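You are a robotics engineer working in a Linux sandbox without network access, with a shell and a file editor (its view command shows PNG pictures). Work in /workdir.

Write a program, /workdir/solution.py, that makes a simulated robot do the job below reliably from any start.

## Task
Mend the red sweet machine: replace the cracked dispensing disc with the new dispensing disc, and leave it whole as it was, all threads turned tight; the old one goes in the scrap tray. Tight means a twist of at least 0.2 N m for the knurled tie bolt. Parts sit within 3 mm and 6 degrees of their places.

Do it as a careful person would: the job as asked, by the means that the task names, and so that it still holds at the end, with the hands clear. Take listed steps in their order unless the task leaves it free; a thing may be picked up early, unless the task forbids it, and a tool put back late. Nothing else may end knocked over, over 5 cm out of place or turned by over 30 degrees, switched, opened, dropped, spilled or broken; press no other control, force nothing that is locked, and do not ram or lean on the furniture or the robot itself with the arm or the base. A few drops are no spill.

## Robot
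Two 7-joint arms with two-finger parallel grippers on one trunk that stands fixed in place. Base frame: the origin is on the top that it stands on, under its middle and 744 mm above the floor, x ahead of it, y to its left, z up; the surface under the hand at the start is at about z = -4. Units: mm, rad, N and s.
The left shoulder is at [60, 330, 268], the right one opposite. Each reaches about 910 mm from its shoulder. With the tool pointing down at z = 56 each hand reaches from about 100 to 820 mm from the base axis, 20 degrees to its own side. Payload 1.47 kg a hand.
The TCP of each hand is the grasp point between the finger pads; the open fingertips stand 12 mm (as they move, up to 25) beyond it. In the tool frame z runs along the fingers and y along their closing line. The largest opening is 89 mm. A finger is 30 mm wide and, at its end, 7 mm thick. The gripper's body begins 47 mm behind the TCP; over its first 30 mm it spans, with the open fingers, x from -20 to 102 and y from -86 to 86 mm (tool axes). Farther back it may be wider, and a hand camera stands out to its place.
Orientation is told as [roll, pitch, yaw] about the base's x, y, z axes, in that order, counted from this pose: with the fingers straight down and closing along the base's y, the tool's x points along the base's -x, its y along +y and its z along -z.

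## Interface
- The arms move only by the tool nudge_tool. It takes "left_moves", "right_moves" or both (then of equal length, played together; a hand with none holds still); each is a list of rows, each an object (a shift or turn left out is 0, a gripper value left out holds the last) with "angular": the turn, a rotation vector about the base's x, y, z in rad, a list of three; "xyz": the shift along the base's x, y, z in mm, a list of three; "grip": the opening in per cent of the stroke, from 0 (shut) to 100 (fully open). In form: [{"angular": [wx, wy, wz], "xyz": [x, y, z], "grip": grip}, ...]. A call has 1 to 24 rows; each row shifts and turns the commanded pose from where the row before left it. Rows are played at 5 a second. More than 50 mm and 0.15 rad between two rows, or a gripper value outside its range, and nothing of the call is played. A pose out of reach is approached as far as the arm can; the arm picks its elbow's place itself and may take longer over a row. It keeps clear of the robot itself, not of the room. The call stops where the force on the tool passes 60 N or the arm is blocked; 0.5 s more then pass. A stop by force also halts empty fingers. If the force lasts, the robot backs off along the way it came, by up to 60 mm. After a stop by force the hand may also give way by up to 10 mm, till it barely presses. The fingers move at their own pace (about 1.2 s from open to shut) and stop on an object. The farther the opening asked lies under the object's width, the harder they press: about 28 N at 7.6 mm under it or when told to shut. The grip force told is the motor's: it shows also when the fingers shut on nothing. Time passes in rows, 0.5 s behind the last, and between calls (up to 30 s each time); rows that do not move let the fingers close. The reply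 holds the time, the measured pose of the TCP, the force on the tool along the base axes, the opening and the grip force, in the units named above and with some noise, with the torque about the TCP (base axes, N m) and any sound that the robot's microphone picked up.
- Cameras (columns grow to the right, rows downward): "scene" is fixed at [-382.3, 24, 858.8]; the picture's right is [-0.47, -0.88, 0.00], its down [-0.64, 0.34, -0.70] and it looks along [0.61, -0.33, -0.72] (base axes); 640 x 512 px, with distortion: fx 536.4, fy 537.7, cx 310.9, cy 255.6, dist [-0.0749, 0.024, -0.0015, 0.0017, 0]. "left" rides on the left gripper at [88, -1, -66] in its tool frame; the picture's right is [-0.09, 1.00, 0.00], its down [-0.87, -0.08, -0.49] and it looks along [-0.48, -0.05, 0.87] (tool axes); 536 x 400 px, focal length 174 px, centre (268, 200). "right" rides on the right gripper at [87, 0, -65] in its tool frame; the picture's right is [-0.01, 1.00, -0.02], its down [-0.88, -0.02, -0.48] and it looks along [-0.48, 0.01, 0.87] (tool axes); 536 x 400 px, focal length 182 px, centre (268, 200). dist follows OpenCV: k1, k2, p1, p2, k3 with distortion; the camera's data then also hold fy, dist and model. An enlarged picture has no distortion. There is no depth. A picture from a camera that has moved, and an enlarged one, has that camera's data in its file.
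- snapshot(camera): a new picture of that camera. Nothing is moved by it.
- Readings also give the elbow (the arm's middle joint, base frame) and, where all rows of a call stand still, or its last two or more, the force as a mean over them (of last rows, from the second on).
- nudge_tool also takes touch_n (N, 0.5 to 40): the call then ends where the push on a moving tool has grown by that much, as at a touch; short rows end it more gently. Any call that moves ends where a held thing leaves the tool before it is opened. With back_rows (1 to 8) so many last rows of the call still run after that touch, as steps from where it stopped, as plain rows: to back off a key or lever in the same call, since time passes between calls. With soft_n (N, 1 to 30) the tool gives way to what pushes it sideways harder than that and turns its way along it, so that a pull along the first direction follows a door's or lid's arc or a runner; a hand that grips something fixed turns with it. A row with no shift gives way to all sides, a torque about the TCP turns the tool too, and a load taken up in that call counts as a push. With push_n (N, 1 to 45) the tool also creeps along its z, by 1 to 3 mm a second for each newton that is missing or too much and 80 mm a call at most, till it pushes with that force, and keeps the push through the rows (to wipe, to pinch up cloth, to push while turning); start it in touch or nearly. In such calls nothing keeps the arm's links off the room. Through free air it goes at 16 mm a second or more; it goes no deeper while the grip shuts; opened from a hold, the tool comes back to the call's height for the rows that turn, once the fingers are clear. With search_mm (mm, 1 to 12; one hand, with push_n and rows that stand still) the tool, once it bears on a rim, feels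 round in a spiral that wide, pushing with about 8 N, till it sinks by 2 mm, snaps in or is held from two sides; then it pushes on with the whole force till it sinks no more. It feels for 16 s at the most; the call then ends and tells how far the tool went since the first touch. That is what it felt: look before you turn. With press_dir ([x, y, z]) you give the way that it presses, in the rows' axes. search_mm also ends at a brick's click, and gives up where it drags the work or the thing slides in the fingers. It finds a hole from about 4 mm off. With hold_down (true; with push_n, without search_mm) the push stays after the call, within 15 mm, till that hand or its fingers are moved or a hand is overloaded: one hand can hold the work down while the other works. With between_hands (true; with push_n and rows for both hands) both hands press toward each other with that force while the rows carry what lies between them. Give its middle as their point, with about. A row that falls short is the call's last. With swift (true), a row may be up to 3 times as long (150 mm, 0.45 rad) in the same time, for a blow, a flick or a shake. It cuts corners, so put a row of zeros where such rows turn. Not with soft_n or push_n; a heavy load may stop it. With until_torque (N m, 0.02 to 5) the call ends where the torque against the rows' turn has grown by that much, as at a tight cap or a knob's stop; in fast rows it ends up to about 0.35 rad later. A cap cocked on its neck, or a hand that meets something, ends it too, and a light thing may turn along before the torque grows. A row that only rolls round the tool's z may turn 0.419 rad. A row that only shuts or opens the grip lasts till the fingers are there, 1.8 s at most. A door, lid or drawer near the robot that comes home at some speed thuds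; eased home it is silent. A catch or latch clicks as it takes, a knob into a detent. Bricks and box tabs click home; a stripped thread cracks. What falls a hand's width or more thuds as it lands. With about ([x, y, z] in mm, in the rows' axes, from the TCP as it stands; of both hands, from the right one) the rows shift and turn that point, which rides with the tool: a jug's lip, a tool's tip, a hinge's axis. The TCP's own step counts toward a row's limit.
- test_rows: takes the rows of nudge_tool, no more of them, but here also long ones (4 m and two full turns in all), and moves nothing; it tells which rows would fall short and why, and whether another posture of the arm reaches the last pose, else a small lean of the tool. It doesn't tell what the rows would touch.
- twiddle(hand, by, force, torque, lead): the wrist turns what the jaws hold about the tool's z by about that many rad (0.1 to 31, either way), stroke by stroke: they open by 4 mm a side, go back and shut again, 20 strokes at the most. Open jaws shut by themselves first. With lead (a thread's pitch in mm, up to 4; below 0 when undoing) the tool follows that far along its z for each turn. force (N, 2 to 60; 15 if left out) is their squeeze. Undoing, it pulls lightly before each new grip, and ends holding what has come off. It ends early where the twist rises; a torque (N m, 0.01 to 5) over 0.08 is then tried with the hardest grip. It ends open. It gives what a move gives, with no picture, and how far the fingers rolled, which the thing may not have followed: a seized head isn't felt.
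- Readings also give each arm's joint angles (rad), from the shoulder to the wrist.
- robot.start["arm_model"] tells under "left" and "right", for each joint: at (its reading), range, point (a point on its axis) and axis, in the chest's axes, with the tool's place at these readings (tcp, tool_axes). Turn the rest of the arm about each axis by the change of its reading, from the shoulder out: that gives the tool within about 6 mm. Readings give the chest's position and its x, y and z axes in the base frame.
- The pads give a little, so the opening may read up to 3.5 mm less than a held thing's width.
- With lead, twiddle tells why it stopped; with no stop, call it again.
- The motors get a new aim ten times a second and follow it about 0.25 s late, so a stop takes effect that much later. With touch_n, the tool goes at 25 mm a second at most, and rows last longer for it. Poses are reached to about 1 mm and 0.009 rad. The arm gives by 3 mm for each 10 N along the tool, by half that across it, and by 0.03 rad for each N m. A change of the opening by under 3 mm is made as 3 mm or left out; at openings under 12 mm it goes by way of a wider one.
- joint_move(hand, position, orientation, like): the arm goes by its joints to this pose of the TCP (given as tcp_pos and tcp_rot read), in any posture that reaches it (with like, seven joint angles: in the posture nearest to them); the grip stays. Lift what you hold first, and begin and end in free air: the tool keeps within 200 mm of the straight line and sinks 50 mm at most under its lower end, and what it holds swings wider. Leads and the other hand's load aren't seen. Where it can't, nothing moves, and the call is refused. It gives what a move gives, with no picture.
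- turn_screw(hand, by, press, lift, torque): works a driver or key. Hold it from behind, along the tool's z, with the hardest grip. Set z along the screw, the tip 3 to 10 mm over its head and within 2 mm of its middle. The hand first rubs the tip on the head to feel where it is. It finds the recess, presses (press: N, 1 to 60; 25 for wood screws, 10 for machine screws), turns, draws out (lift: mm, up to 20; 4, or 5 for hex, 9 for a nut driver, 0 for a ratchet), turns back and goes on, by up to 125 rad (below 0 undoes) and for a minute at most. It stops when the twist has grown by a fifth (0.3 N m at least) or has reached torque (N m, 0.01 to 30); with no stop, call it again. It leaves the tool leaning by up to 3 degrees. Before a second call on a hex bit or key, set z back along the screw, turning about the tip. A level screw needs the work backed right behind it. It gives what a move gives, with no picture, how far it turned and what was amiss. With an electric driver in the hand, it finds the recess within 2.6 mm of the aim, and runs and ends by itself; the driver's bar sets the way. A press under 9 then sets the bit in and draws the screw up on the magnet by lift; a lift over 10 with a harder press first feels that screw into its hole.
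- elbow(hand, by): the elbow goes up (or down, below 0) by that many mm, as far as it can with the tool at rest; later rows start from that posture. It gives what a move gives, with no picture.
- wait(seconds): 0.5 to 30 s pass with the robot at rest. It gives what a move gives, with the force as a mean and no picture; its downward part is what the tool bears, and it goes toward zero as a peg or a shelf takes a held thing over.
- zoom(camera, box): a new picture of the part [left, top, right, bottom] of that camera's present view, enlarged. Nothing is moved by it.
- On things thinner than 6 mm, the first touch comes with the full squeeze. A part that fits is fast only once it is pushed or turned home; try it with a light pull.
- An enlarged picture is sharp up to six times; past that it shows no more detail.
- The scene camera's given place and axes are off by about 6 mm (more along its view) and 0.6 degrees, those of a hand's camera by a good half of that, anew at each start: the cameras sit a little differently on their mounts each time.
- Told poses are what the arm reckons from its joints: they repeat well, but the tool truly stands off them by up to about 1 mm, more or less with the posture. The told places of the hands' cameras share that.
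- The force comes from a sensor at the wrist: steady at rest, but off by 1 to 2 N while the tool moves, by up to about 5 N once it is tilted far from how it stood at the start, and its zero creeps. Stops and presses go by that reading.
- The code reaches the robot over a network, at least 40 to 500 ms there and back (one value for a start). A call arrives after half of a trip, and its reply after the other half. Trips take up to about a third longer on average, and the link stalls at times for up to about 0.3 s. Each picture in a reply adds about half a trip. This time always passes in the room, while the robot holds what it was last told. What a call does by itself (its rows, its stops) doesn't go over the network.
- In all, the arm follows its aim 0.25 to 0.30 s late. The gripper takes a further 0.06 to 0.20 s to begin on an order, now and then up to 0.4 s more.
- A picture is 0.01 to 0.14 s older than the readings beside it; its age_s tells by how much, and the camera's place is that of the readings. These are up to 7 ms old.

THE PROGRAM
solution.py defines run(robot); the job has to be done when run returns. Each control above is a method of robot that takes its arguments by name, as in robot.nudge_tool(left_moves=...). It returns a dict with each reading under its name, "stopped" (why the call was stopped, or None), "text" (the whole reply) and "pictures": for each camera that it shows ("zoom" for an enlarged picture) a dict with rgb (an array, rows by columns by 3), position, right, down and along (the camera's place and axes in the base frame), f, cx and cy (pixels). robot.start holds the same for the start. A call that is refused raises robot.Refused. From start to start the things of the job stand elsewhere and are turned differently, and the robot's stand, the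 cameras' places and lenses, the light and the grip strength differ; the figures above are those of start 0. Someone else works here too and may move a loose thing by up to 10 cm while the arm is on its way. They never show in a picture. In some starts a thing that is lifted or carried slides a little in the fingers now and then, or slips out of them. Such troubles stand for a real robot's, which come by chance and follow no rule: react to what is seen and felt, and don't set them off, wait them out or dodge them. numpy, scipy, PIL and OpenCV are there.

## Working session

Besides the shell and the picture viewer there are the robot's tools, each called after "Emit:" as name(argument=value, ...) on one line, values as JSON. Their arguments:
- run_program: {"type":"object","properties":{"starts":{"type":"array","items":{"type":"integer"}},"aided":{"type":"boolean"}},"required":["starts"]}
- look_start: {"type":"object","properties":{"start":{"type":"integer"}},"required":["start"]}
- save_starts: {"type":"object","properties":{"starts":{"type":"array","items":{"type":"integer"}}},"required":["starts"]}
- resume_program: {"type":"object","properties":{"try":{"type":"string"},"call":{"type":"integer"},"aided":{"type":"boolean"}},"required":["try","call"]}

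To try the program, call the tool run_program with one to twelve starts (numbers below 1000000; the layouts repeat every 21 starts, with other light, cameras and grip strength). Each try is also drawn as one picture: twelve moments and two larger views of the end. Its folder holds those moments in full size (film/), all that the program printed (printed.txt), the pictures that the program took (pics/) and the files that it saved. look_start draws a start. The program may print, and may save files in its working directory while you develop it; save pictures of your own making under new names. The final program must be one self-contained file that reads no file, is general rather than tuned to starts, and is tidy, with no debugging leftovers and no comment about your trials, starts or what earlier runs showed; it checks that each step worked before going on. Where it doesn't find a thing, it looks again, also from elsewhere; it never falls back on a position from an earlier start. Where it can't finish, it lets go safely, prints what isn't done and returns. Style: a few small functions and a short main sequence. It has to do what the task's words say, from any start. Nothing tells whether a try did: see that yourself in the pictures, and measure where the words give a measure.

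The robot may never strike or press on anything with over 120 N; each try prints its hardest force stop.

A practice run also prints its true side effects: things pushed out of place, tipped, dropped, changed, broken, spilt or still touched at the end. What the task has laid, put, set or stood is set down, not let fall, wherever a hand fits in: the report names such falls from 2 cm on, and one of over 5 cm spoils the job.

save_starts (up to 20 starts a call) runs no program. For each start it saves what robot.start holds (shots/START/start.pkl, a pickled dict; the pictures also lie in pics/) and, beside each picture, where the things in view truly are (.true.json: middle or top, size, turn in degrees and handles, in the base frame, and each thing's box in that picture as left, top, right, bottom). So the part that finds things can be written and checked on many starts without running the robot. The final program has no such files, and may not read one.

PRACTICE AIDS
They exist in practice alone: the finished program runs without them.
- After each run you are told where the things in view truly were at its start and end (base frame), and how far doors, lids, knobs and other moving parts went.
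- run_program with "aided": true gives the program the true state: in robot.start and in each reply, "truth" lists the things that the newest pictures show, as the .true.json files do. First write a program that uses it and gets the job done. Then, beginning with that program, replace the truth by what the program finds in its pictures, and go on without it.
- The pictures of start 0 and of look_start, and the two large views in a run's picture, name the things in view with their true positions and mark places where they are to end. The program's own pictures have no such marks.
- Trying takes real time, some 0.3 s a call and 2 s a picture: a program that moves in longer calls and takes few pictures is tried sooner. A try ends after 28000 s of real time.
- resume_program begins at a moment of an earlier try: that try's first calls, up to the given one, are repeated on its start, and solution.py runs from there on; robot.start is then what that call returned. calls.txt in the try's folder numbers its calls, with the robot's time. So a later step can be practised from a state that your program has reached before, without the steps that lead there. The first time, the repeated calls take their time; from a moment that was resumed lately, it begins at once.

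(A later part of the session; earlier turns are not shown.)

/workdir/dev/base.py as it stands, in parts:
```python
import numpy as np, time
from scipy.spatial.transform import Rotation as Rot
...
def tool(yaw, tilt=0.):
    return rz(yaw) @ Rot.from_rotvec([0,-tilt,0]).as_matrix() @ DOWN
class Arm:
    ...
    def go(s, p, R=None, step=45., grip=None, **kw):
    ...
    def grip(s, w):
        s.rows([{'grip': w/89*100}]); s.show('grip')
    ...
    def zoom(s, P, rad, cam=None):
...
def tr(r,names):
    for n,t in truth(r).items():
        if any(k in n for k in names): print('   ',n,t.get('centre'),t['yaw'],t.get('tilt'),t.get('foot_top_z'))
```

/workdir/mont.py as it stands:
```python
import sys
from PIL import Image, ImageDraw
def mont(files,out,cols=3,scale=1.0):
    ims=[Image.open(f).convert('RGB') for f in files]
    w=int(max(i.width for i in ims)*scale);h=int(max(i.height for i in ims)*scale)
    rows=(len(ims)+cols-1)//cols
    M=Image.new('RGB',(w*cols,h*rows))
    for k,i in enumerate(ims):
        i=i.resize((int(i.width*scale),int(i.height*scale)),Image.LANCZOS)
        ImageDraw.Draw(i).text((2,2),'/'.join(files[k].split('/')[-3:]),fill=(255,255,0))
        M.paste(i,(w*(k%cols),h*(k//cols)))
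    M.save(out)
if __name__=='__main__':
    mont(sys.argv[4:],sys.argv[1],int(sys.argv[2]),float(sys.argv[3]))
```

```bash
cd /workdir; d=$(ls -d runs/* | tail -1); head -12 $d/printed.txt | cut -c1-200; tail -3 $d/calls.txt; python3 mont.py /tmp/a.png 3 1.2 $(ls $d/pics/*zoom*.png | tail -8)
```

```text
go t 201.8 [305.3 -66.6 329.6] [ 2.000e-03  2.000e-03 -2.344e+00] F [-0.3 -0.3 -0.5] T [ 0.05 -0.04  0.  ] w 50.0 0.1 [ 1.445 -0.471 -0.489  2.14  -0.22   1.428  0.237] None {}
 t 207.4 [380.  169.2 199.9] [ 0.005 -1.    -1.902] F [2.3 0.1 2.3] T [ 0.26  0.1  -0.32] w 88.8 0.1 [ 0.017 -0.077 -0.087  2.419  0.897  1.422  0.731] None {}
go t 208.9 [ 341.6 -102.1  230.7] [ 0.000e+00  2.000e-03 -2.344e+00] F [-0.1 -0.4 -0.2] T [ 0.05 -0.01  0.01] w 25.1 0.0 [ 1.389 -0.457 -0.628  2.388 -0.29   1.148  0.134] None {}
go t 211.1 [ 341.8 -102.   197.4] [ 2.000e-03  2.000e-03 -2.344e+00] F [-0.3 -0.3 -0.3] T [ 0.04 -0.03  0.  ] w 25.1 0.1 [ 1.382 -0.415 -0.651  2.456 -0.29   1.04   0.124] None {}
grip t 212.8 [ 341.6 -101.9  197.6] [ 2.000e-03  2.000e-03 -2.344e+00] F [ 0.   0.  -0.3] T [ 0.01  0.01 -0.01] w 4.1 25.7 [ 1.382 -0.415 -0.651  2.456 -0.29   1.04   0.126] None {}
    globe collar [306.0, -66.0, 91.0] 43.0 0 [74.0, 107.0]
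    sweet machine globe [306.0, -65.0, 140.0] 41.0 0 [99.0, 182.0]
go t 214.1 [ 340.7 -101.3  260.3] [ 6.000e-03  2.000e-03 -2.342e+00] F [-0.1 -0.3 -1.4] T [-0.01 -0.06  0.01] w 4.1 26.2 [ 1.391 -0.48  -0.6    2.32  -0.284  1.239  0.141] None {}
    globe collar [305.0, -66.0, 91.0] 43.0 0 [74.0, 107.0]
    sweet machine globe [306.0, -65.0, 203.0] 42.0 0 [160.0, 245.0]
go t 215.8 [ 341.4 -101.8  299.5] [-2.000e-03  0.000e+00 -2.342e+00] F [ 0.2 -0.3 -1.8] T [ 0.02 -0.01  0.01] w 4.1 25.8 [ 1.386 -0.485 -0.571  2.217 -0.26   1.351  0.127] None {}
go t 217.9 [516.  -75.2 300.3] [-0.003  0.    -2.342] F [-0.2 -0.2 -1.7] T [-0.01 -0.07  0.01] w 4.1 26.0 [ 1.321  0.23  -0.918  1.649  0.188  1.356 -0.424] None {}
88 229.2 s nudge_tool
89 229.2 s snapshot
90 229.4 s zoom
```

View /tmp/a.png

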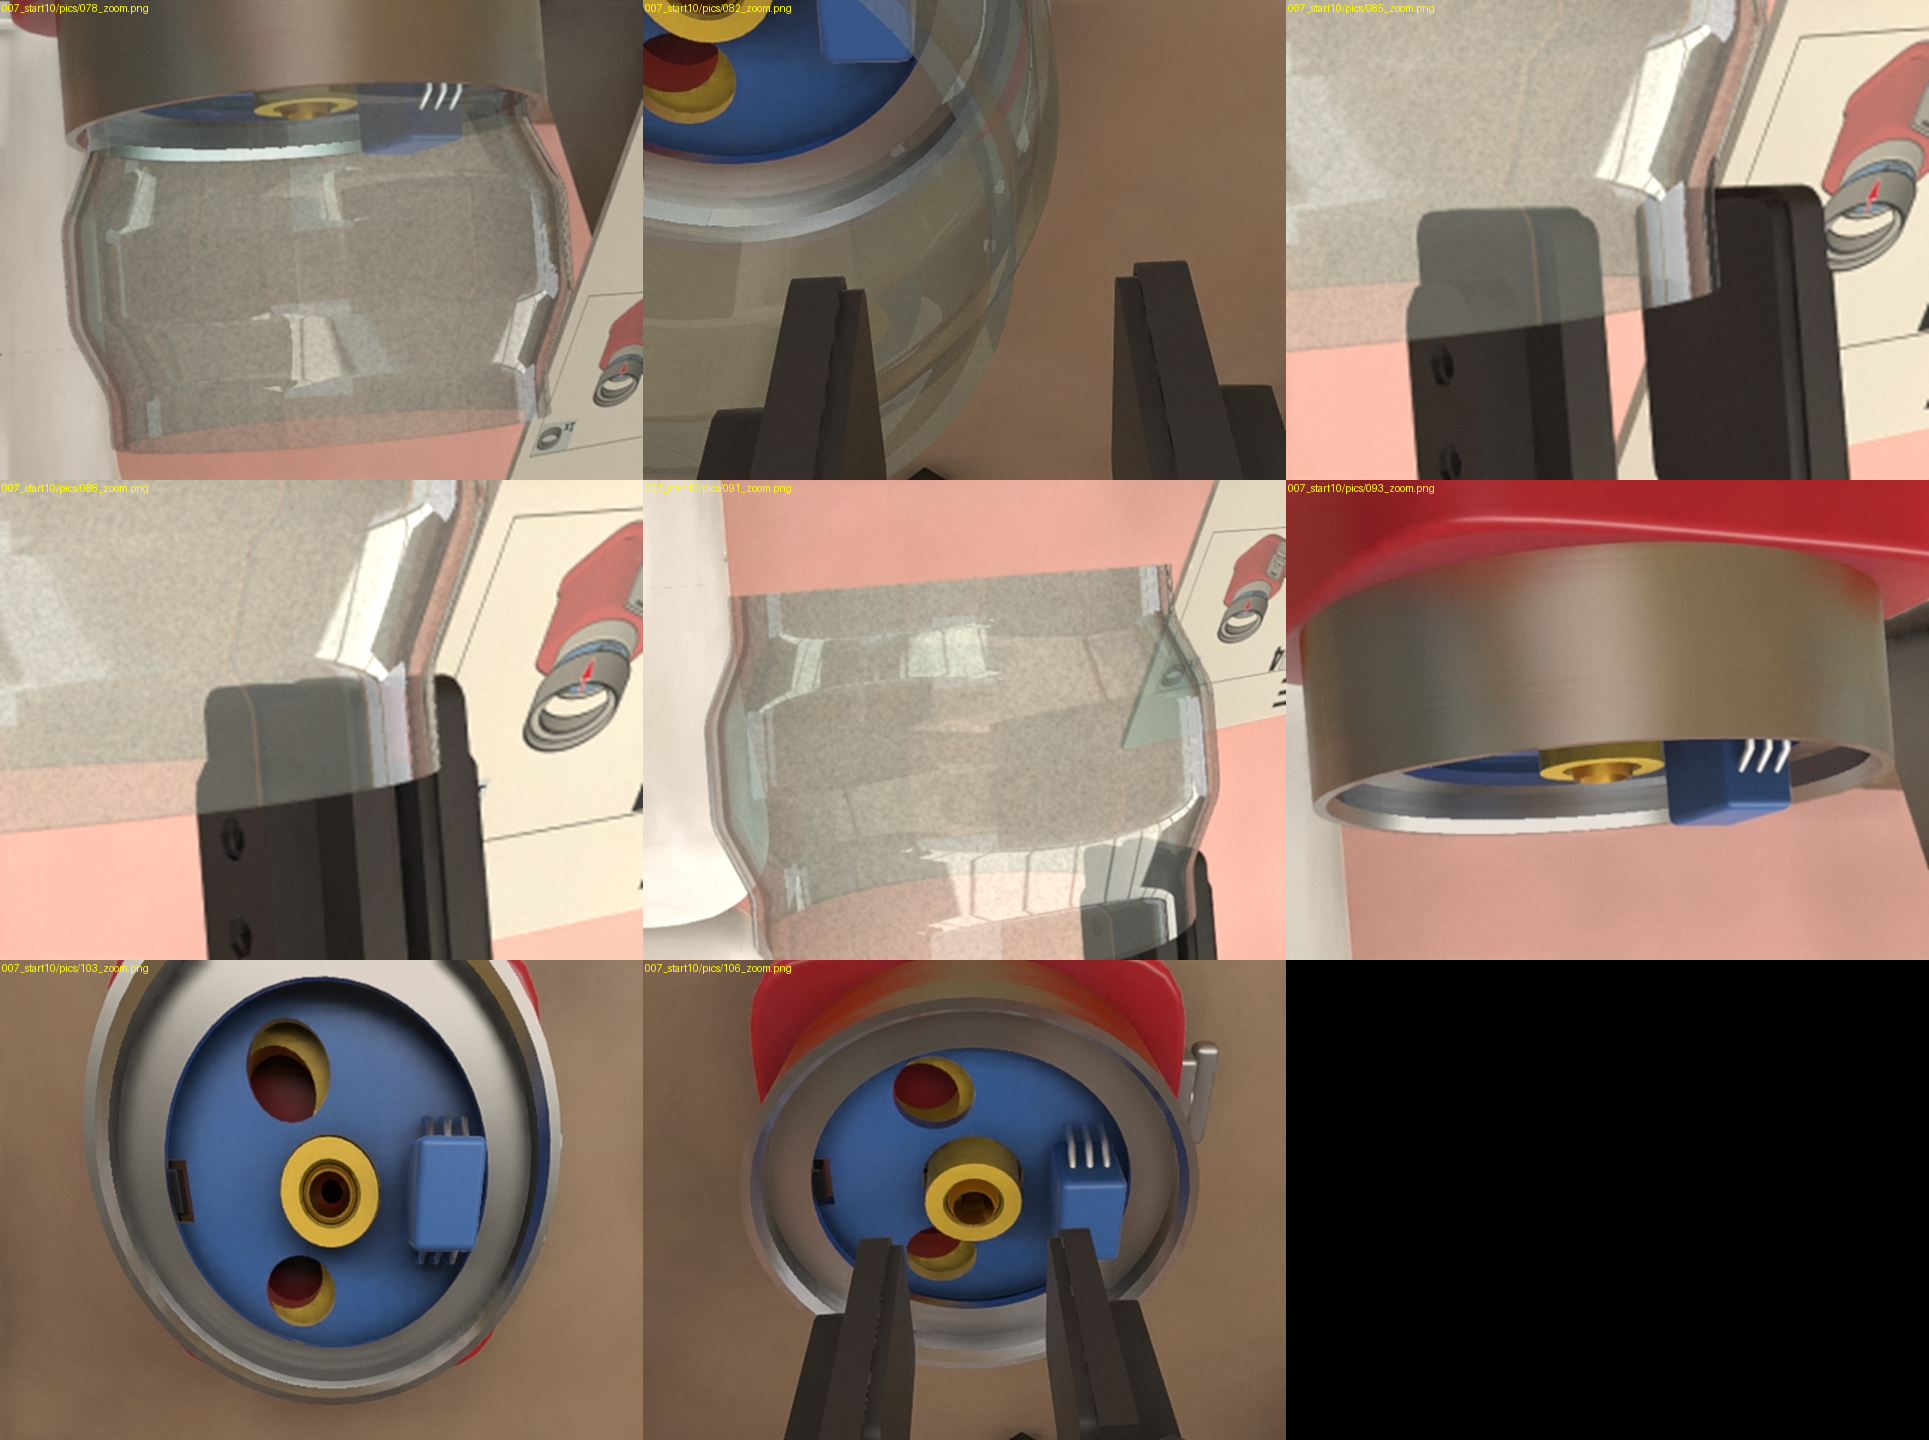

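```bash
cd /workdir && sed -i 's/^import numpy as np, time/import numpy as np, time\nnp.set_printoptions(suppress=True,precision=3,linewidth=200)/; s/, s.last\[.stopped.\], extra)/, (s.last["stopped"] or "")[:70], {k:v for k,v in extra.items() if "stopped" not in k})/' dev/base.py; cat dev/base.py > solution.py; cat >> solution.py <<'EOF'
def run(robot):
    A=Arm(robot,'right'); L=Arm(robot,'left'); t0=time.time()
    c=np.array([305.3,-66.7])
    Y=np.radians(44)+np.pi
    e=np.array([np.cos(Y),np.sin(Y)])
    ey=np.array([-np.sin(Y),np.cos(Y)])
    g=c-54.5*ey
    A.go([*g,150],grip=18)
    A.go([*g,100.7+24.8],touch_n=2)
    A.grip(0)
    A.go([*g,150],touch_n=8)
    A.go([*g,230])
    tr(L.zoom([*c,190],50),['collar'])
    A.zoom([*c,210],70)
    L.zoom([*c,95],50)
    q=np.array([220,-220])-54.5*ey
    A.go([*q,230]); A.go([*q,60]); A.go([*q,30],touch_n=2); A.grip(18); A.go([*q,200])
    A.go([*(c+87*e),180])
    tr(A.zoom([*c,100],65),['collar'])
    A.go([*(c-20*e),180])
    A.zoom([*c,100],65)
    g=c+27*ey
    A.go([*g,150],grip=24)
    A.go([*g,103.5+25],touch_n=2)
    A.zoom([*g,110],40)
    A.grip(0)
    A.go([*g,150],touch_n=8)
    A.go([*g,230])
    tr(L.zoom([*c,190],45),['plate'])
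    L.zoom([*c,95],50)
    q=np.array([600,-180])+27*ey
    A.go([*q,230]); A.go([*q,50]); A.go([*q,20],touch_n=2); A.grip(24); A.go([*q,200])
    A.go([*(c+87*e),180])
    tr(A.zoom([*c,90],60),['plate'])
    A.go([*(c-20*e),180])
    A.zoom([*c,90],60)
    print(time.time()-t0)
EOF
```

```text
(no output)
```

Emit:
resume_program(try="runs/007_start10", call=88, aided=true)

```text
start 10: the program ran to its end; ended at 273 s after 44 calls; force stops 0; side effects: gum scrap was pushed out of place; picture: runs/008_start10/film.png
truly, at the start (base frame, mm): sweet machine body middle [311.0, -73.0, 48.0], turned 44.0 degrees; new dispensing disc middle [308.0, 145.0, 5.0], turned -172.0 degrees; brush plate middle [305.0, -67.0, 100.0], turned 44.0 degrees; globe collar middle [305.0, -67.0, 91.0], turned 44.0 degrees; sweet machine globe middle [305.0, -67.0, 140.0], turned 44.0 degrees; sweet machine lid middle [305.0, -67.0, 194.0], turned 44.0 degrees; knurled tie bolt middle [305.0, -67.0, 159.0], turned 44.0 degrees; cracked dispensing disc middle [305.0, -67.0, 88.0], turned 44.0 degrees; gum scrap top [116.0, 107.0, -5.0], turned 120.0 degrees
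truly, at the end (base frame, mm): sweet machine body middle [311.0, -73.0, 48.0], turned 44.0 degrees; new dispensing disc middle [308.0, 145.0, 5.0], turned -172.0 degrees; brush plate middle [598.0, -179.0, 3.0], turned 46.0 degrees; globe collar middle [106.0, 34.0, 22.0], turned 136.0 degrees; sweet machine globe middle [480.0, -39.0, 32.0], turned 42.0 degrees; sweet machine lid middle [469.0, -201.0, 10.0], turned 46.0 degrees; knurled tie bolt middle [221.0, 215.0, 64.0], turned 157.0 degrees; cracked dispensing disc middle [305.0, -67.0, 88.0], turned 44.0 degrees; gum scrap top [125.0, 165.0, -5.0], turned 129.0 degrees; bolt stand middle [220.0, 214.0, 20.0], turned 130.0 degrees; scrap tray middle [125.0, 165.0, 5.0], turned 129.0 degrees
0.002  0.    -2.344] F [-0.4  0.  -0.4] T [-0.01 -0.06  0.01] w 18.1 0.1 [ 1.866 -1.058 -0.878  2.698 -0.754  1.365  0.724]  {}
    globe collar [106.0, 34.0, 22.0] 136.0 164 [-15.0, 60.0]
go t 249.3 [320.4 -52.9 180.3] [-0.002 -0.003 -2.344] F [ 0.2 -0.2 -0.3] T [0.03 0.03 0.01] w 18.1 0.0 [ 2.189 -0.78  -1.199  2.377 -0.764  1.232  0.635]  {}
go t 251.4 [323.6 -85.7 150.1] [-0.002  0.    -2.344] F [ 0.   0.1 -0.3] T [-0.02  0.    0.01] w 24.0 0.1 [ 2.082 -0.836 -1.218  2.487 -0.848  1.185  0.618]  {}
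go t 252.8 [324.2 -85.7 128.1] [-0.002 -0.001 -2.344] F [ 0.  -0.1 -0.4] T [0.01 0.01 0.02] w 24.0 0.2 [ 2.105 -0.81  -1.286  2.512 -0.881  1.117  0.625]  {}
grip t 254.5 [325.6 -86.6 128.4] [ 0.     0.002 -2.347] F [ 2.5 -1.4  0.3] T [-0.03 -0.03 -0.03] w 16.7 27.7 [ 2.101 -0.81  -1.286  2.512 -0.883  1.117  0.627]  {}
go t 256.0 [322.7 -85.9 149.8] [-0.002  0.    -2.344] F [ 0.   0.  -0.9] T [ 0.   -0.01  0.01] w 16.7 28.0 [ 2.08  -0.838 -1.216  2.489 -0.85   1.185  0.621]  {}
go t 257.1 [323.5 -86.3 230.1] [ 0.     0.    -2.344] F [ 0.2  0.  -0.8] T [-0.02  0.03  0.01] w 16.7 28.2 [ 2.042 -0.864 -1.021  2.351 -0.717  1.396  0.581]  {}
    brush plate [302.0, -66.0, 202.0] 46.0 1 [188.0, 215.0]
go t 260.7 [ 618.8 -198.1  229.6] [-0.002  0.    -2.344] F [ 0.1 -0.1 -0.7] T [0.01 0.02 0.02] w 16.7 27.9 [ 2.433 -0.92  -1.66   1.515 -0.913  1.534 -0.035]  {}
go t 262.9 [ 620.3 -200.6   50.9] [-0.002  0.    -2.344] F [ 0.  -0.1 -0.8] T [0.01 0.   0.02] w 16.7 28.1 [ 2.442 -1.131 -1.874  1.702 -1.147  1.241  0.066]  {}
go t 264.7 [ 619.  -199.1   31.7] [-0.002  0.    -2.344] F [-0.2 -0.4  0. ] T [ 0.   -0.03  0.01] w 16.7 27.7 [ 2.452 -1.154 -1.902  1.709 -1.175  1.213  0.077] stopped in row 1 (right hand): the force on the tool changed by as muc {}
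grip t 265.9 [ 619.  -199.1   31.7] [-0.002  0.    -2.344] F [-0.1 -0.2 -0.5] T [ 0.02 -0.01  0.01] w 23.5 0.1 [ 2.452 -1.154 -1.902  1.707 -1.175  1.213  0.079]  {}
go t 268.1 [ 618.4 -199.8  199.1] [-0.002  0.    -2.344] F [-0.1 -0.2 -0.5] T [ 0.03 -0.02  0.02] w 23.5 0.0 [ 2.414 -0.949 -1.686  1.574 -0.944  1.477 -0.017]  {}
go t 270.6 [ 242.8 -126.7  179.6] [ 0.002  0.002 -2.344] F [ 0.  -0.1 -0.5] T [0.01 0.01 0.01] w 23.5 0.0 [ 1.824 -1.016 -0.855  2.702 -0.723  1.33   0.691]  {}
    brush plate [598.0, -179.0, 3.0] 46.0 0 [-9.0, 16.0]
go t 273.0 [318.4 -53.2 180.9] [-0.002  0.    -2.344] F [-0.1 -0.4 -0.6] T [ 0.03 -0.01  0.02] w 23.5 0.1 [ 2.138 -0.719 -1.169  2.393 -0.712  1.185  0.597]  {}
62.67055320739746
```

```bash
cd /workdir; d=$(ls -d runs/* | tail -1); head -14 $d/printed.txt | cut -c1-200; tail -3 $d/calls.txt; python3 mont.py /tmp/a.png 4 0.93 $(ls $d/pics/*zoom*.png | tail -10)
```

```text
go t 230.9 [268.3 -26.9 149.9] [-0.002  0.    -2.345] F [ 0.  -0.1 -0.4] T [0.01 0.   0.01] w 18.1 0.1 [ 1.489 -0.267 -0.515  2.524 -0.169  0.857  0.304]  {}
go t 232.5 [267.7 -27.5 125.8] [-0.002  0.    -2.345] F [-0.3  0.2 -0.3] T [-0.01 -0.03  0.01] w 18.1 0.0 [ 1.489 -0.213 -0.522  2.559 -0.15   0.773  0.286]  {}
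grip t 233.9 [267.2 -27.6 125.8] [-0.002  0.    -2.347] F [-1.8 -0.1  0. ] T [ 0.01  0.01 -0.11] w 5.1 26.5 [ 1.489 -0.215 -0.522  2.56  -0.15   0.775  0.29 ]  {}
go t 235.5 [267.7 -28.6 149.5] [ 0.    -0.002 -2.347] F [ 1.6 -2.6 -3.2] T [-0.04 -0.01 -0.05] w 5.1 27.0 [ 1.525 -0.276 -0.55   2.527 -0.187  0.862  0.321]  {}
go t 236.9 [267.2 -26.2 231.2] [-0.002  0.    -2.344] F [ 0.2 -0.1 -0.5] T [0.01 0.03 0.  ] w 0.0 22.5 [ 1.494 -0.389 -0.471  2.374 -0.19   1.124  0.339] stopped in row 2 (right hand): the held thing 
    globe collar [106.0, 34.0, 22.0] 136.0 164 [-15.0, 60.0]
go t 238.8 [252.9 -52.2 231.1] [-0.002  0.    -2.344] F [-0.1  0.  -0.5] T [-0.02 -0.02  0.01] w 0.0 22.6 [ 1.457 -0.501 -0.435  2.459 -0.222  1.152  0.365] stopped in row 1 (right hand): the held thi
go t 240.9 [ 181.8 -181.    59.3] [-0.004  0.002 -2.344] F [-0.1 -0.2 -0.3] T [ 0.01 -0.01  0.02] w 0.0 23.1 [ 1.316 -0.876 -0.731  3.163 -0.738  0.857  0.534]  {}
go t 243.2 [ 182.3 -180.8   31.1] [-0.002  0.    -2.344] F [ 0.   0.  -0.4] T [0.   0.01 0.02] w 0.0 22.7 [ 1.655 -1.002 -1.265  3.115 -1.25   1.009  0.827]  {}
grip t 244.6 [ 182.3 -180.8   31.1] [-0.002  0.    -2.344] F [ 0.  -0.3 -0.4] T [0.03 0.02 0.02] w 18.1 0.0 [ 1.655 -1.002 -1.265  3.115 -1.25   1.009  0.827]  {}
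go t 246.0 [ 182.4 -180.9  199.7] [-0.002  0.005 -2.344] F [ 0.   0.1 -0.4] T [-0.03  0.01  0.01] w 18.1 0.0 [ 1.723 -1.347 -0.611  2.845 -0.597  1.587  0.757]  {}
go t 247.8 [ 242.  -126.9  179.6] [-0.002  0.    -2.344] F [-0.4  0.  -0.4] T [-0.01 -0.06  0.01] w 18.1 0.1 [ 1.866 -1.058 -0.878  2.698 -0.754  1.365  0.724]  {}
    globe collar [106.0, 34.0, 22.0] 136.0 164 [-15.0, 60.0]
go t 249.3 [320.4 -52.9 180.3] [-0.002 -0.003 -2.344] F [ 0.2 -0.2 -0.3] T [0.03 0.03 0.01] w 18.1 0.0 [ 2.189 -0.78  -1.199  2.377 -0.764  1.232  0.635]  {}
130 273.0 s nudge_tool
131 273.1 s snapshot
132 273.2 s zoom
```

View /tmp/a.png

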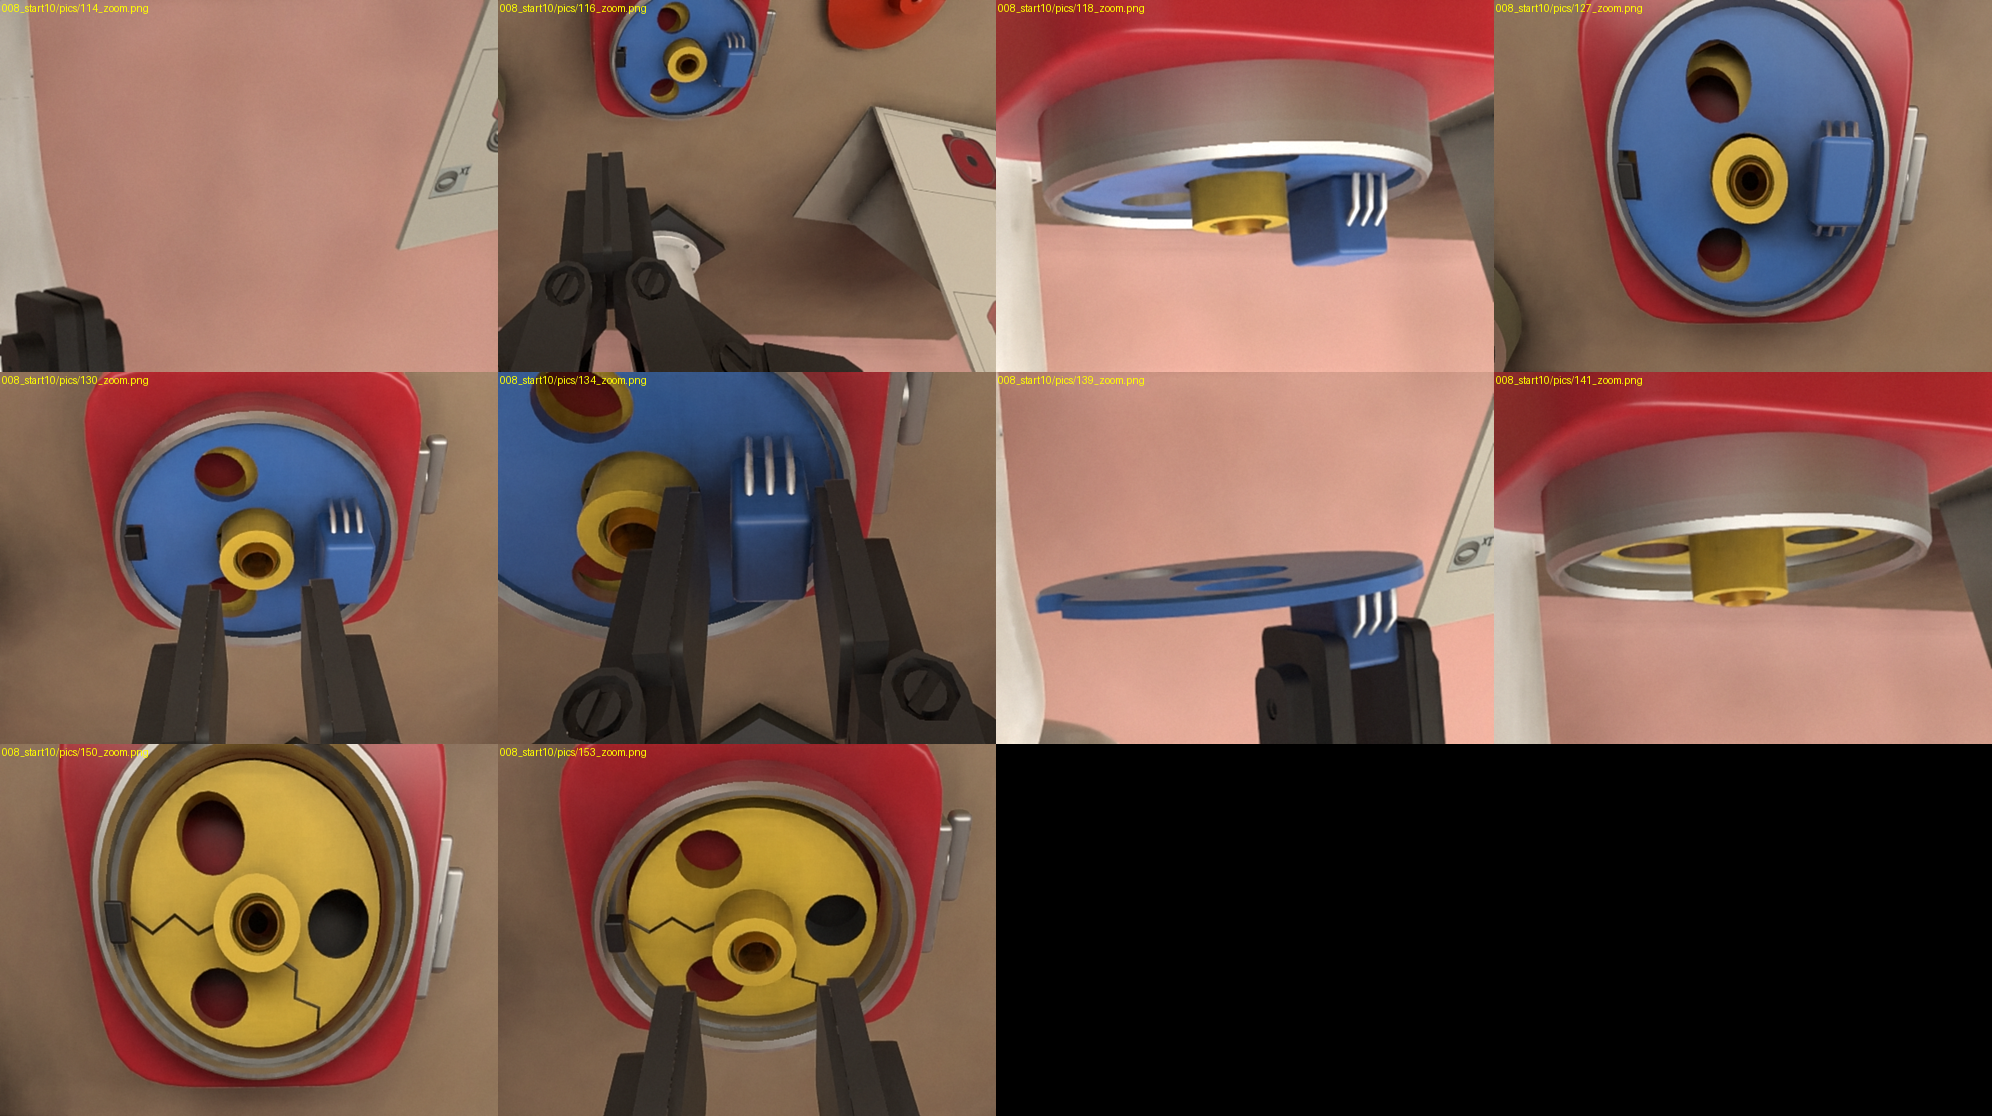

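```bash
cd /workdir && cat dev/base.py > solution.py; cat >> solution.py <<'EOF'
def run(robot):
    A=Arm(robot,'right'); L=Arm(robot,'left'); t0=time.time()
    c=np.array([305.3,-66.7])
    Y=np.radians(44)+np.pi/2
    A.go([*c,150],tool(Y),grip=54)
    A.go([*c,120])
    A.go([*c,110],touch_n=2,step=2)
    A.go(A.p+[0,0,.7])
    A.zoom([*c,100],55)
    A.grip(80)
    A.zoom([*c,100],55)
    p0=A.p
    for i in range(4):
        A.go(p0+[0,0,6*i+6],touch_n=8)
    tr(L.zoom([*c,110],50),['collar'])
    A.go([*c,200])
    tr(L.zoom([*c,180],50),['collar'])
    A.zoom([*c,170],75)
    q=np.array([220,-220])
    A.go([*q,200]); A.go([*q,50]); A.go([*q,20],touch_n=2); A.grip(54); A.go([*q,100])
    tr(A.zoom([*q,20],70),['collar'])
    A.go([*q,31]); A.grip(80); A.go([*q,200]); A.go([*c,200]); A.go([*c,145]); 
    tr(A.zoom([*c,110],75),['collar'])
    A.go([*c,105],touch_n=3)
    tr(L.zoom([*c,110],50),['collar'])
    print(time.time()-t0)
EOF
```

```text
(no output)
```

Emit:
resume_program(try="runs/007_start10", call=88, aided=true)

```text
start 10: the program ran to its end; ended at 266 s after 37 calls; force stops 0; side effects: gum body is still touched; pressed on yard wall with the arm or base; picture: runs/009_start10/film.png
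truly, at the start (base frame, mm): sweet machine body middle [311.0, -73.0, 48.0], turned 44.0 degrees; new dispensing disc middle [308.0, 145.0, 5.0], turned -172.0 degrees; brush plate middle [305.0, -67.0, 100.0], turned 44.0 degrees; globe collar middle [305.0, -67.0, 91.0], turned 44.0 degrees; sweet machine globe middle [305.0, -67.0, 140.0], turned 44.0 degrees; sweet machine lid middle [305.0, -67.0, 194.0], turned 44.0 degrees; knurled tie bolt middle [305.0, -67.0, 159.0], turned 44.0 degrees; cracked dispensing disc middle [305.0, -67.0, 88.0], turned 44.0 degrees; gum scrap top [116.0, 107.0, -5.0], turned 120.0 degrees
truly, at the end (base frame, mm): sweet machine body middle [311.0, -73.0, 48.0], turned 44.0 degrees; new dispensing disc middle [308.0, 145.0, 5.0], turned -172.0 degrees; brush plate middle [305.0, -67.0, 100.0], turned 44.0 degrees; globe collar middle [252.0, -244.0, 7.0], turned 40.0 degrees; sweet machine globe middle [480.0, -39.0, 32.0], turned 42.0 degrees; sweet machine lid middle [469.0, -201.0, 10.0], turned 46.0 degrees; knurled tie bolt middle [221.0, 213.0, 64.0], turned 156.0 degrees; cracked dispensing disc middle [305.0, -67.0, 88.0], turned 44.0 degrees; gum scrap top [116.0, 107.0, -5.0], turned 120.0 degrees; bolt stand middle [220.0, 213.0, 20.0], turned 129.0 degrees; scrap tray middle [116.0, 107.0, 5.0], turned 120.0 degrees
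o t 250.0 [ 220.7 -219.5   40.1] [ 0.004 -0.004  2.349] F [ 0.1  0.1 -0.1] T [0.   0.01 0.03] w 79.9 0.1 [ 1.342 -0.998 -1.183  3.112 -1.162  1.012  2.1  ] stopped in row 1 (right hand): the force on the tool changed by as muc {'hardest press of base, trunk or arm so far': '230 N', 'stops so far': 1}
grip t 252.6 [ 222.7 -218.9   44.3] [ 0.    -0.01   2.344] F [-0.6 -3.6 17.3] T [-0.06  0.35 -0.01] w 60.5 8.0 [ 1.333 -1.016 -1.169  3.107 -1.14   1.025  2.087]  {'hardest press of base, trunk or arm so far': '230 N', 'stops so far': 1}
go t 253.6 [ 217.9 -220.2   88.4] [0.    0.    2.346] F [-0.2  0.4 -0.9] T [-0.06 -0.02  0.  ] w 54.0 0.0 [ 1.295 -1.218 -0.934  3.089 -0.918  1.25   2.047] stopped in row 2 (right hand): the held thing left the tool; the comma {'hardest press of base, trunk or arm so far': '230 N', 'stops so far': 1}
    globe collar [248.0, -246.0, 7.0] 40.0 0 [-9.0, 24.0]
go t 254.9 [ 224.5 -217.9   43.9] [-0.002 -0.012  2.34 ] F [-2.8 -2.9 42.2] T [ 0.12  0.51 -0.04] w 60.8 17.6 [ 1.34  -0.998 -1.175  3.1   -1.138  1.007  2.089]  {'hardest press of base, trunk or arm so far': '230 N', 'stops so far': 1}
grip t 257.4 [ 224.8 -217.4   46.6] [ 0.    -0.018  2.339] F [ 0.  -0.1 -0.7] T [0.01 0.   0.01] w 79.9 0.0 [ 1.335 -1.005 -1.159  3.096 -1.115  1.016  2.08 ]  {'hardest press of base, trunk or arm so far': '230 N', 'stops so far': 1}
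go t 258.8 [ 214.6 -222.6  184.9] [-0.004  0.003  2.344] F [-0.1  0.2 -0.3] T [-0.03 -0.01  0.02] w 79.9 0.1 [ 1.386 -1.346 -0.611  2.897 -0.599  1.546  2.044]  {'hardest press of base, trunk or arm so far': '230 N', 'stops so far': 1}
go t 261.4 [304.5 -67.2 199.2] [0.002 0.002 2.345] F [ 0.  -0.1 -0.8] T [0.01 0.01 0.01] w 79.9 0.0 [ 1.89  -0.613 -0.951  2.438 -0.538  1.152  2.072]  {'hardest press of base, trunk or arm so far': '230 N', 'stops so far': 1}
go t 262.6 [305.8 -66.5 145.1] [0.003 0.002 2.345] F [-0.4 -0.2 -0.7] T [ 0.04 -0.06  0.02] w 79.9 0.1 [ 1.943 -0.525 -1.086  2.524 -0.569  0.967  2.065]  {'hardest press of base, trunk or arm so far': '230 N', 'stops so far': 1}
    globe collar [252.0, -244.0, 7.0] 40.0 0 [-9.0, 24.0]
go t 265.3 [305.3 -67.  110.6] [0.    0.    2.345] F [-0.2 -0.4 -0.5] T [ 0.06 -0.02  0.01] w 71.3 1.0 [ 2.004 -0.443 -1.196  2.573 -0.571  0.829  2.051] stopped in row 1 (right hand): the force on the tool changed by as muc {'hardest press of base, trunk or arm so far': '230 N', 'stops so far': 1}
    globe collar [252.0, -244.0, 7.0] 40.0 0 [-9.0, 24.0]
50.10781669616699
```

```bash
cd /workdir; d=$(ls -d runs/* | tail -1); head -11 $d/printed.txt | cut -c1-130; tail -1 $d/calls.txt; python3 mont.py /tmp/a.png 4 0.93 $(ls $d/pics/*zoom*.png | tail -8)
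```

```text
go t 232.2 [305.9 -66.8 150.4] [ 0.    -0.002  2.338] F [-0.2  0.1 -0.3] T [-0.01 -0.02  0.01] w 54.0 0.0 [ 1.225 -0.283 -0.401  2
go t 233.0 [305.4 -66.2 120.6] [ 0.    -0.002  2.342] F [ 0.1  0.3 -0.4] T [-0.03  0.02  0.01] w 54.0 0.2 [ 1.225 -0.213 -0.408  2
go t 234.7 [305.  -67.  113.9] [ 0.    -0.002  2.342] F [-0.2  0.1  0.3] T [-0.03 -0.01 -0.01] w 54.0 0.1 [ 1.223 -0.199 -0.408  2
go t 235.5 [304.9 -67.1 114.7] [ 0.    -0.002  2.342] F [ 0.1  0.1 -0.5] T [-0.02  0.02  0.  ] w 54.0 0.0 [ 1.222 -0.201 -0.408  2
grip t 237.2 [304.8 -67.1 113.9] [ 0.    -0.002  2.342] F [ 0.1 -0.1 -2.6] T [0.02 0.01 0.01] w 80.5 0.0 [ 1.222 -0.199 -0.408  2.
go t 238.3 [305.1 -66.3 120.2] [-0.001 -0.002  2.342] F [ 0.   0.2 -2.6] T [-0.04  0.01  0.01] w 80.5 0.1 [ 1.22  -0.213 -0.403  2
go t 239.2 [304.8 -68.  125.9] [-0.001 -0.002  2.342] F [-0.1  0.  -2.2] T [-0.01 -0.01  0.01] w 80.5 0.0 [ 1.215 -0.232 -0.398  2
go t 240.1 [304.9 -66.9 131.7] [ 0.    -0.002  2.342] F [ 0.   0.1 -2.5] T [-0.02  0.01  0.  ] w 80.5 0.0 [ 1.213 -0.243 -0.394  2
go t 240.9 [304.2 -67.2 138. ] [-0.001 -0.002  2.342] F [ 0.   0.1 -2.5] T [-0.03  0.01  0.01] w 80.5 0.1 [ 1.21  -0.258 -0.387  2
    globe collar [304.0, -67.0, 119.0] 43.0 1 [101.0, 136.0]
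go t 242.2 [305.2 -67.5 200.1] [-0.001 -0.002  2.341] F [-0.1 -0.2 -2.7] T [ 0.03 -0.02  0.01] w 80.5 0.0 [ 1.185 -0.363 -0.342  2
125 265.5 s zoom
```

View /tmp/a.png

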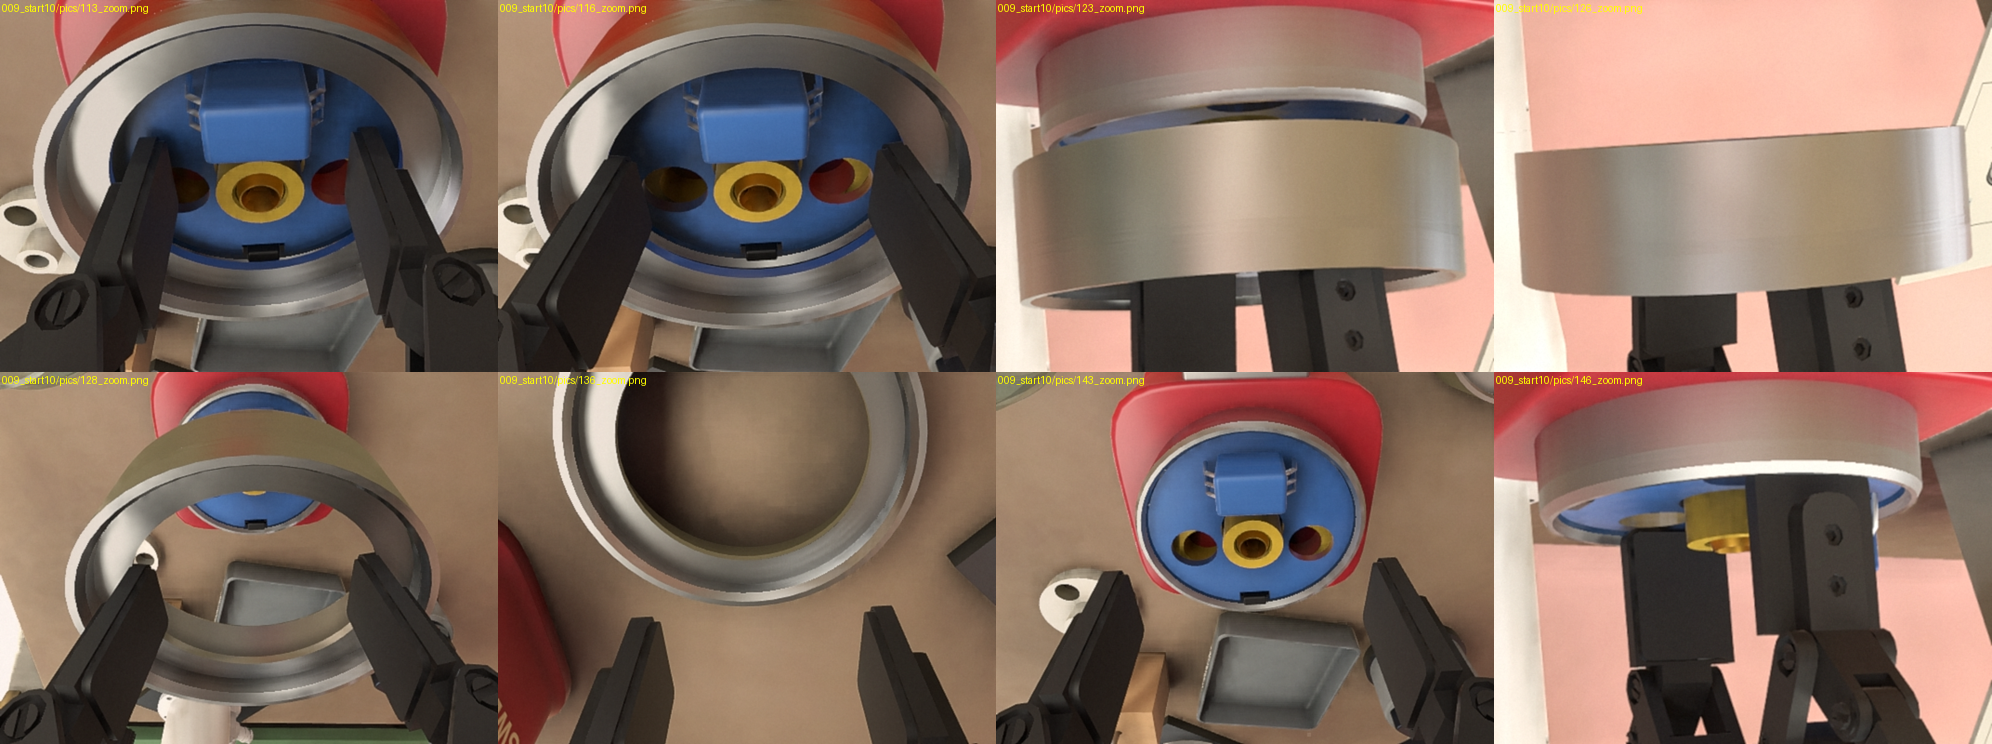

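```bash
cd /workdir && d=$(ls -d runs/* | tail -1); sed -n 11,16p $d/printed.txt | cut -c1-330
```

```text
go t 242.2 [305.2 -67.5 200.1] [-0.001 -0.002  2.341] F [-0.1 -0.2 -2.7] T [ 0.03 -0.02  0.01] w 80.5 0.0 [ 1.185 -0.363 -0.342  2.466 -0.14   1.023  1.737]  {}
    globe collar [306.0, -67.0, 181.0] 43.0 1 [163.0, 198.0]
go t 245.8 [ 237.6 -200.   197.7] [ 0.004 -0.004  2.348] F [-0.3 -0.2 -0.2] T [ 0.02 -0.03  0.02] w 79.9 0.1 [ 1.026 -0.984 -0.34   2.829 -0.29   1.285  1.712] stopped in row 4 (right hand): the arm was blocked (upper arm on somet {'the right upper arm leant on something, up to 232 N': '', 'heard': 'thud', 'hardest press of base
go t 248.1 [ 220.1 -219.9   50.2] [ 0.004 -0.002  2.348] F [ 0.  -0.2 -0.4] T [0.02 0.   0.01] w 79.9 0.2 [ 1.038 -0.787 -0.74   3.159 -0.747  0.777  1.845]  {'hardest press of base, trunk or arm so far': '230 N', 'stops so far': 1}
go t 250.0 [ 220.7 -219.5   40.1] [ 0.004 -0.004  2.349] F [ 0.1  0.1 -0.1] T [0.   0.01 0.03] w 79.9 0.1 [ 1.342 -0.998 -1.183  3.112 -1.162  1.012  2.1  ] stopped in row 1 (right hand): the force on the tool changed by as muc {'hardest press of base, trunk or arm so far': '230 N', 'stops so far': 1}
grip t 252.6 [ 222.7 -218.9   44.3] [ 0.    -0.01   2.344] F [-0.6 -3.6 17.3] T [-0.06  0.35 -0.01] w 60.5 8.0 [ 1.333 -1.016 -1.169  3.107 -1.14   1.025  2.087]  {'hardest press of base, trunk or arm so far': '230 N', 'stops so far': 1}
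```

View /workdir/runs/009_start10/film.png

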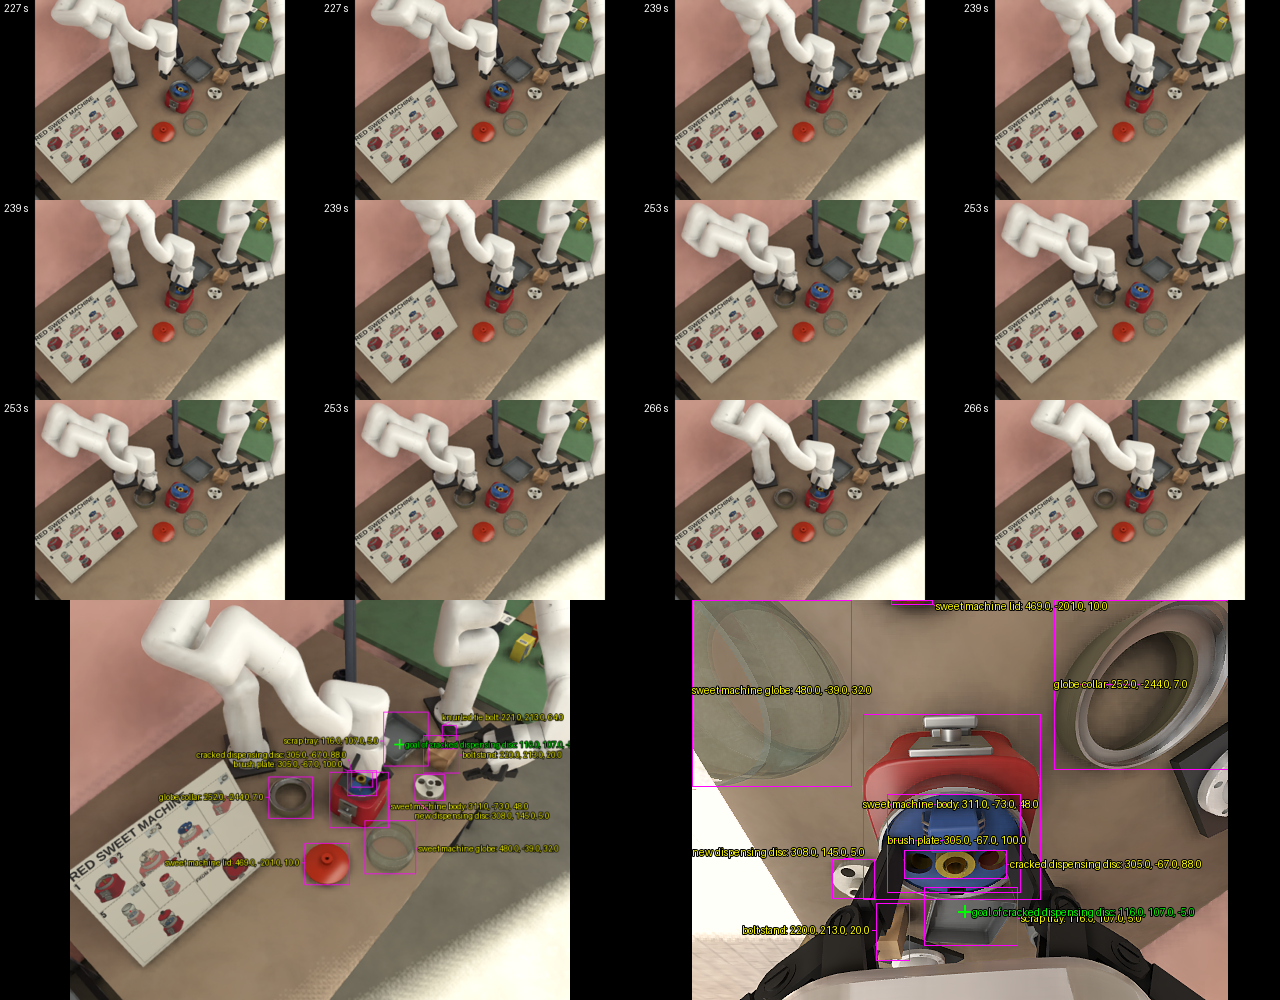

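```bash
cd /workdir && d=runs/009_start10; ls $d/pics | tail -34 | grep png | tr '\n' ' '; python3 -c "
from PIL import Image
d='$d/pics/'
M=Image.new('RGB',(1800,1340))
for k,f in enumerate(['127_right.png','142_right.png']):
    M.paste(Image.open(d+f).crop((140,150,400,330)).resize((900,623),Image.LANCZOS).point(lambda v:int(255*(v/255)**.6)),(900*k,0))
for k,f in enumerate(['116_zoom.png','128_zoom.png']):
    M.paste(Image.open(d+f).resize((900,672),Image.LANCZOS).point(lambda v:int(255*(v/255)**.6)),(900*k,640))
M.save('/tmp/a.png')"
```

```text
112_right.png 113_zoom.png 115_right.png 116_zoom.png 122_left.png 123_zoom.png 125_left.png 126_zoom.png 127_right.png 128_zoom.png 135_right.png 136_zoom.png 142_right.png 143_zoom.png 145_left.png 146_zoom.png 
```

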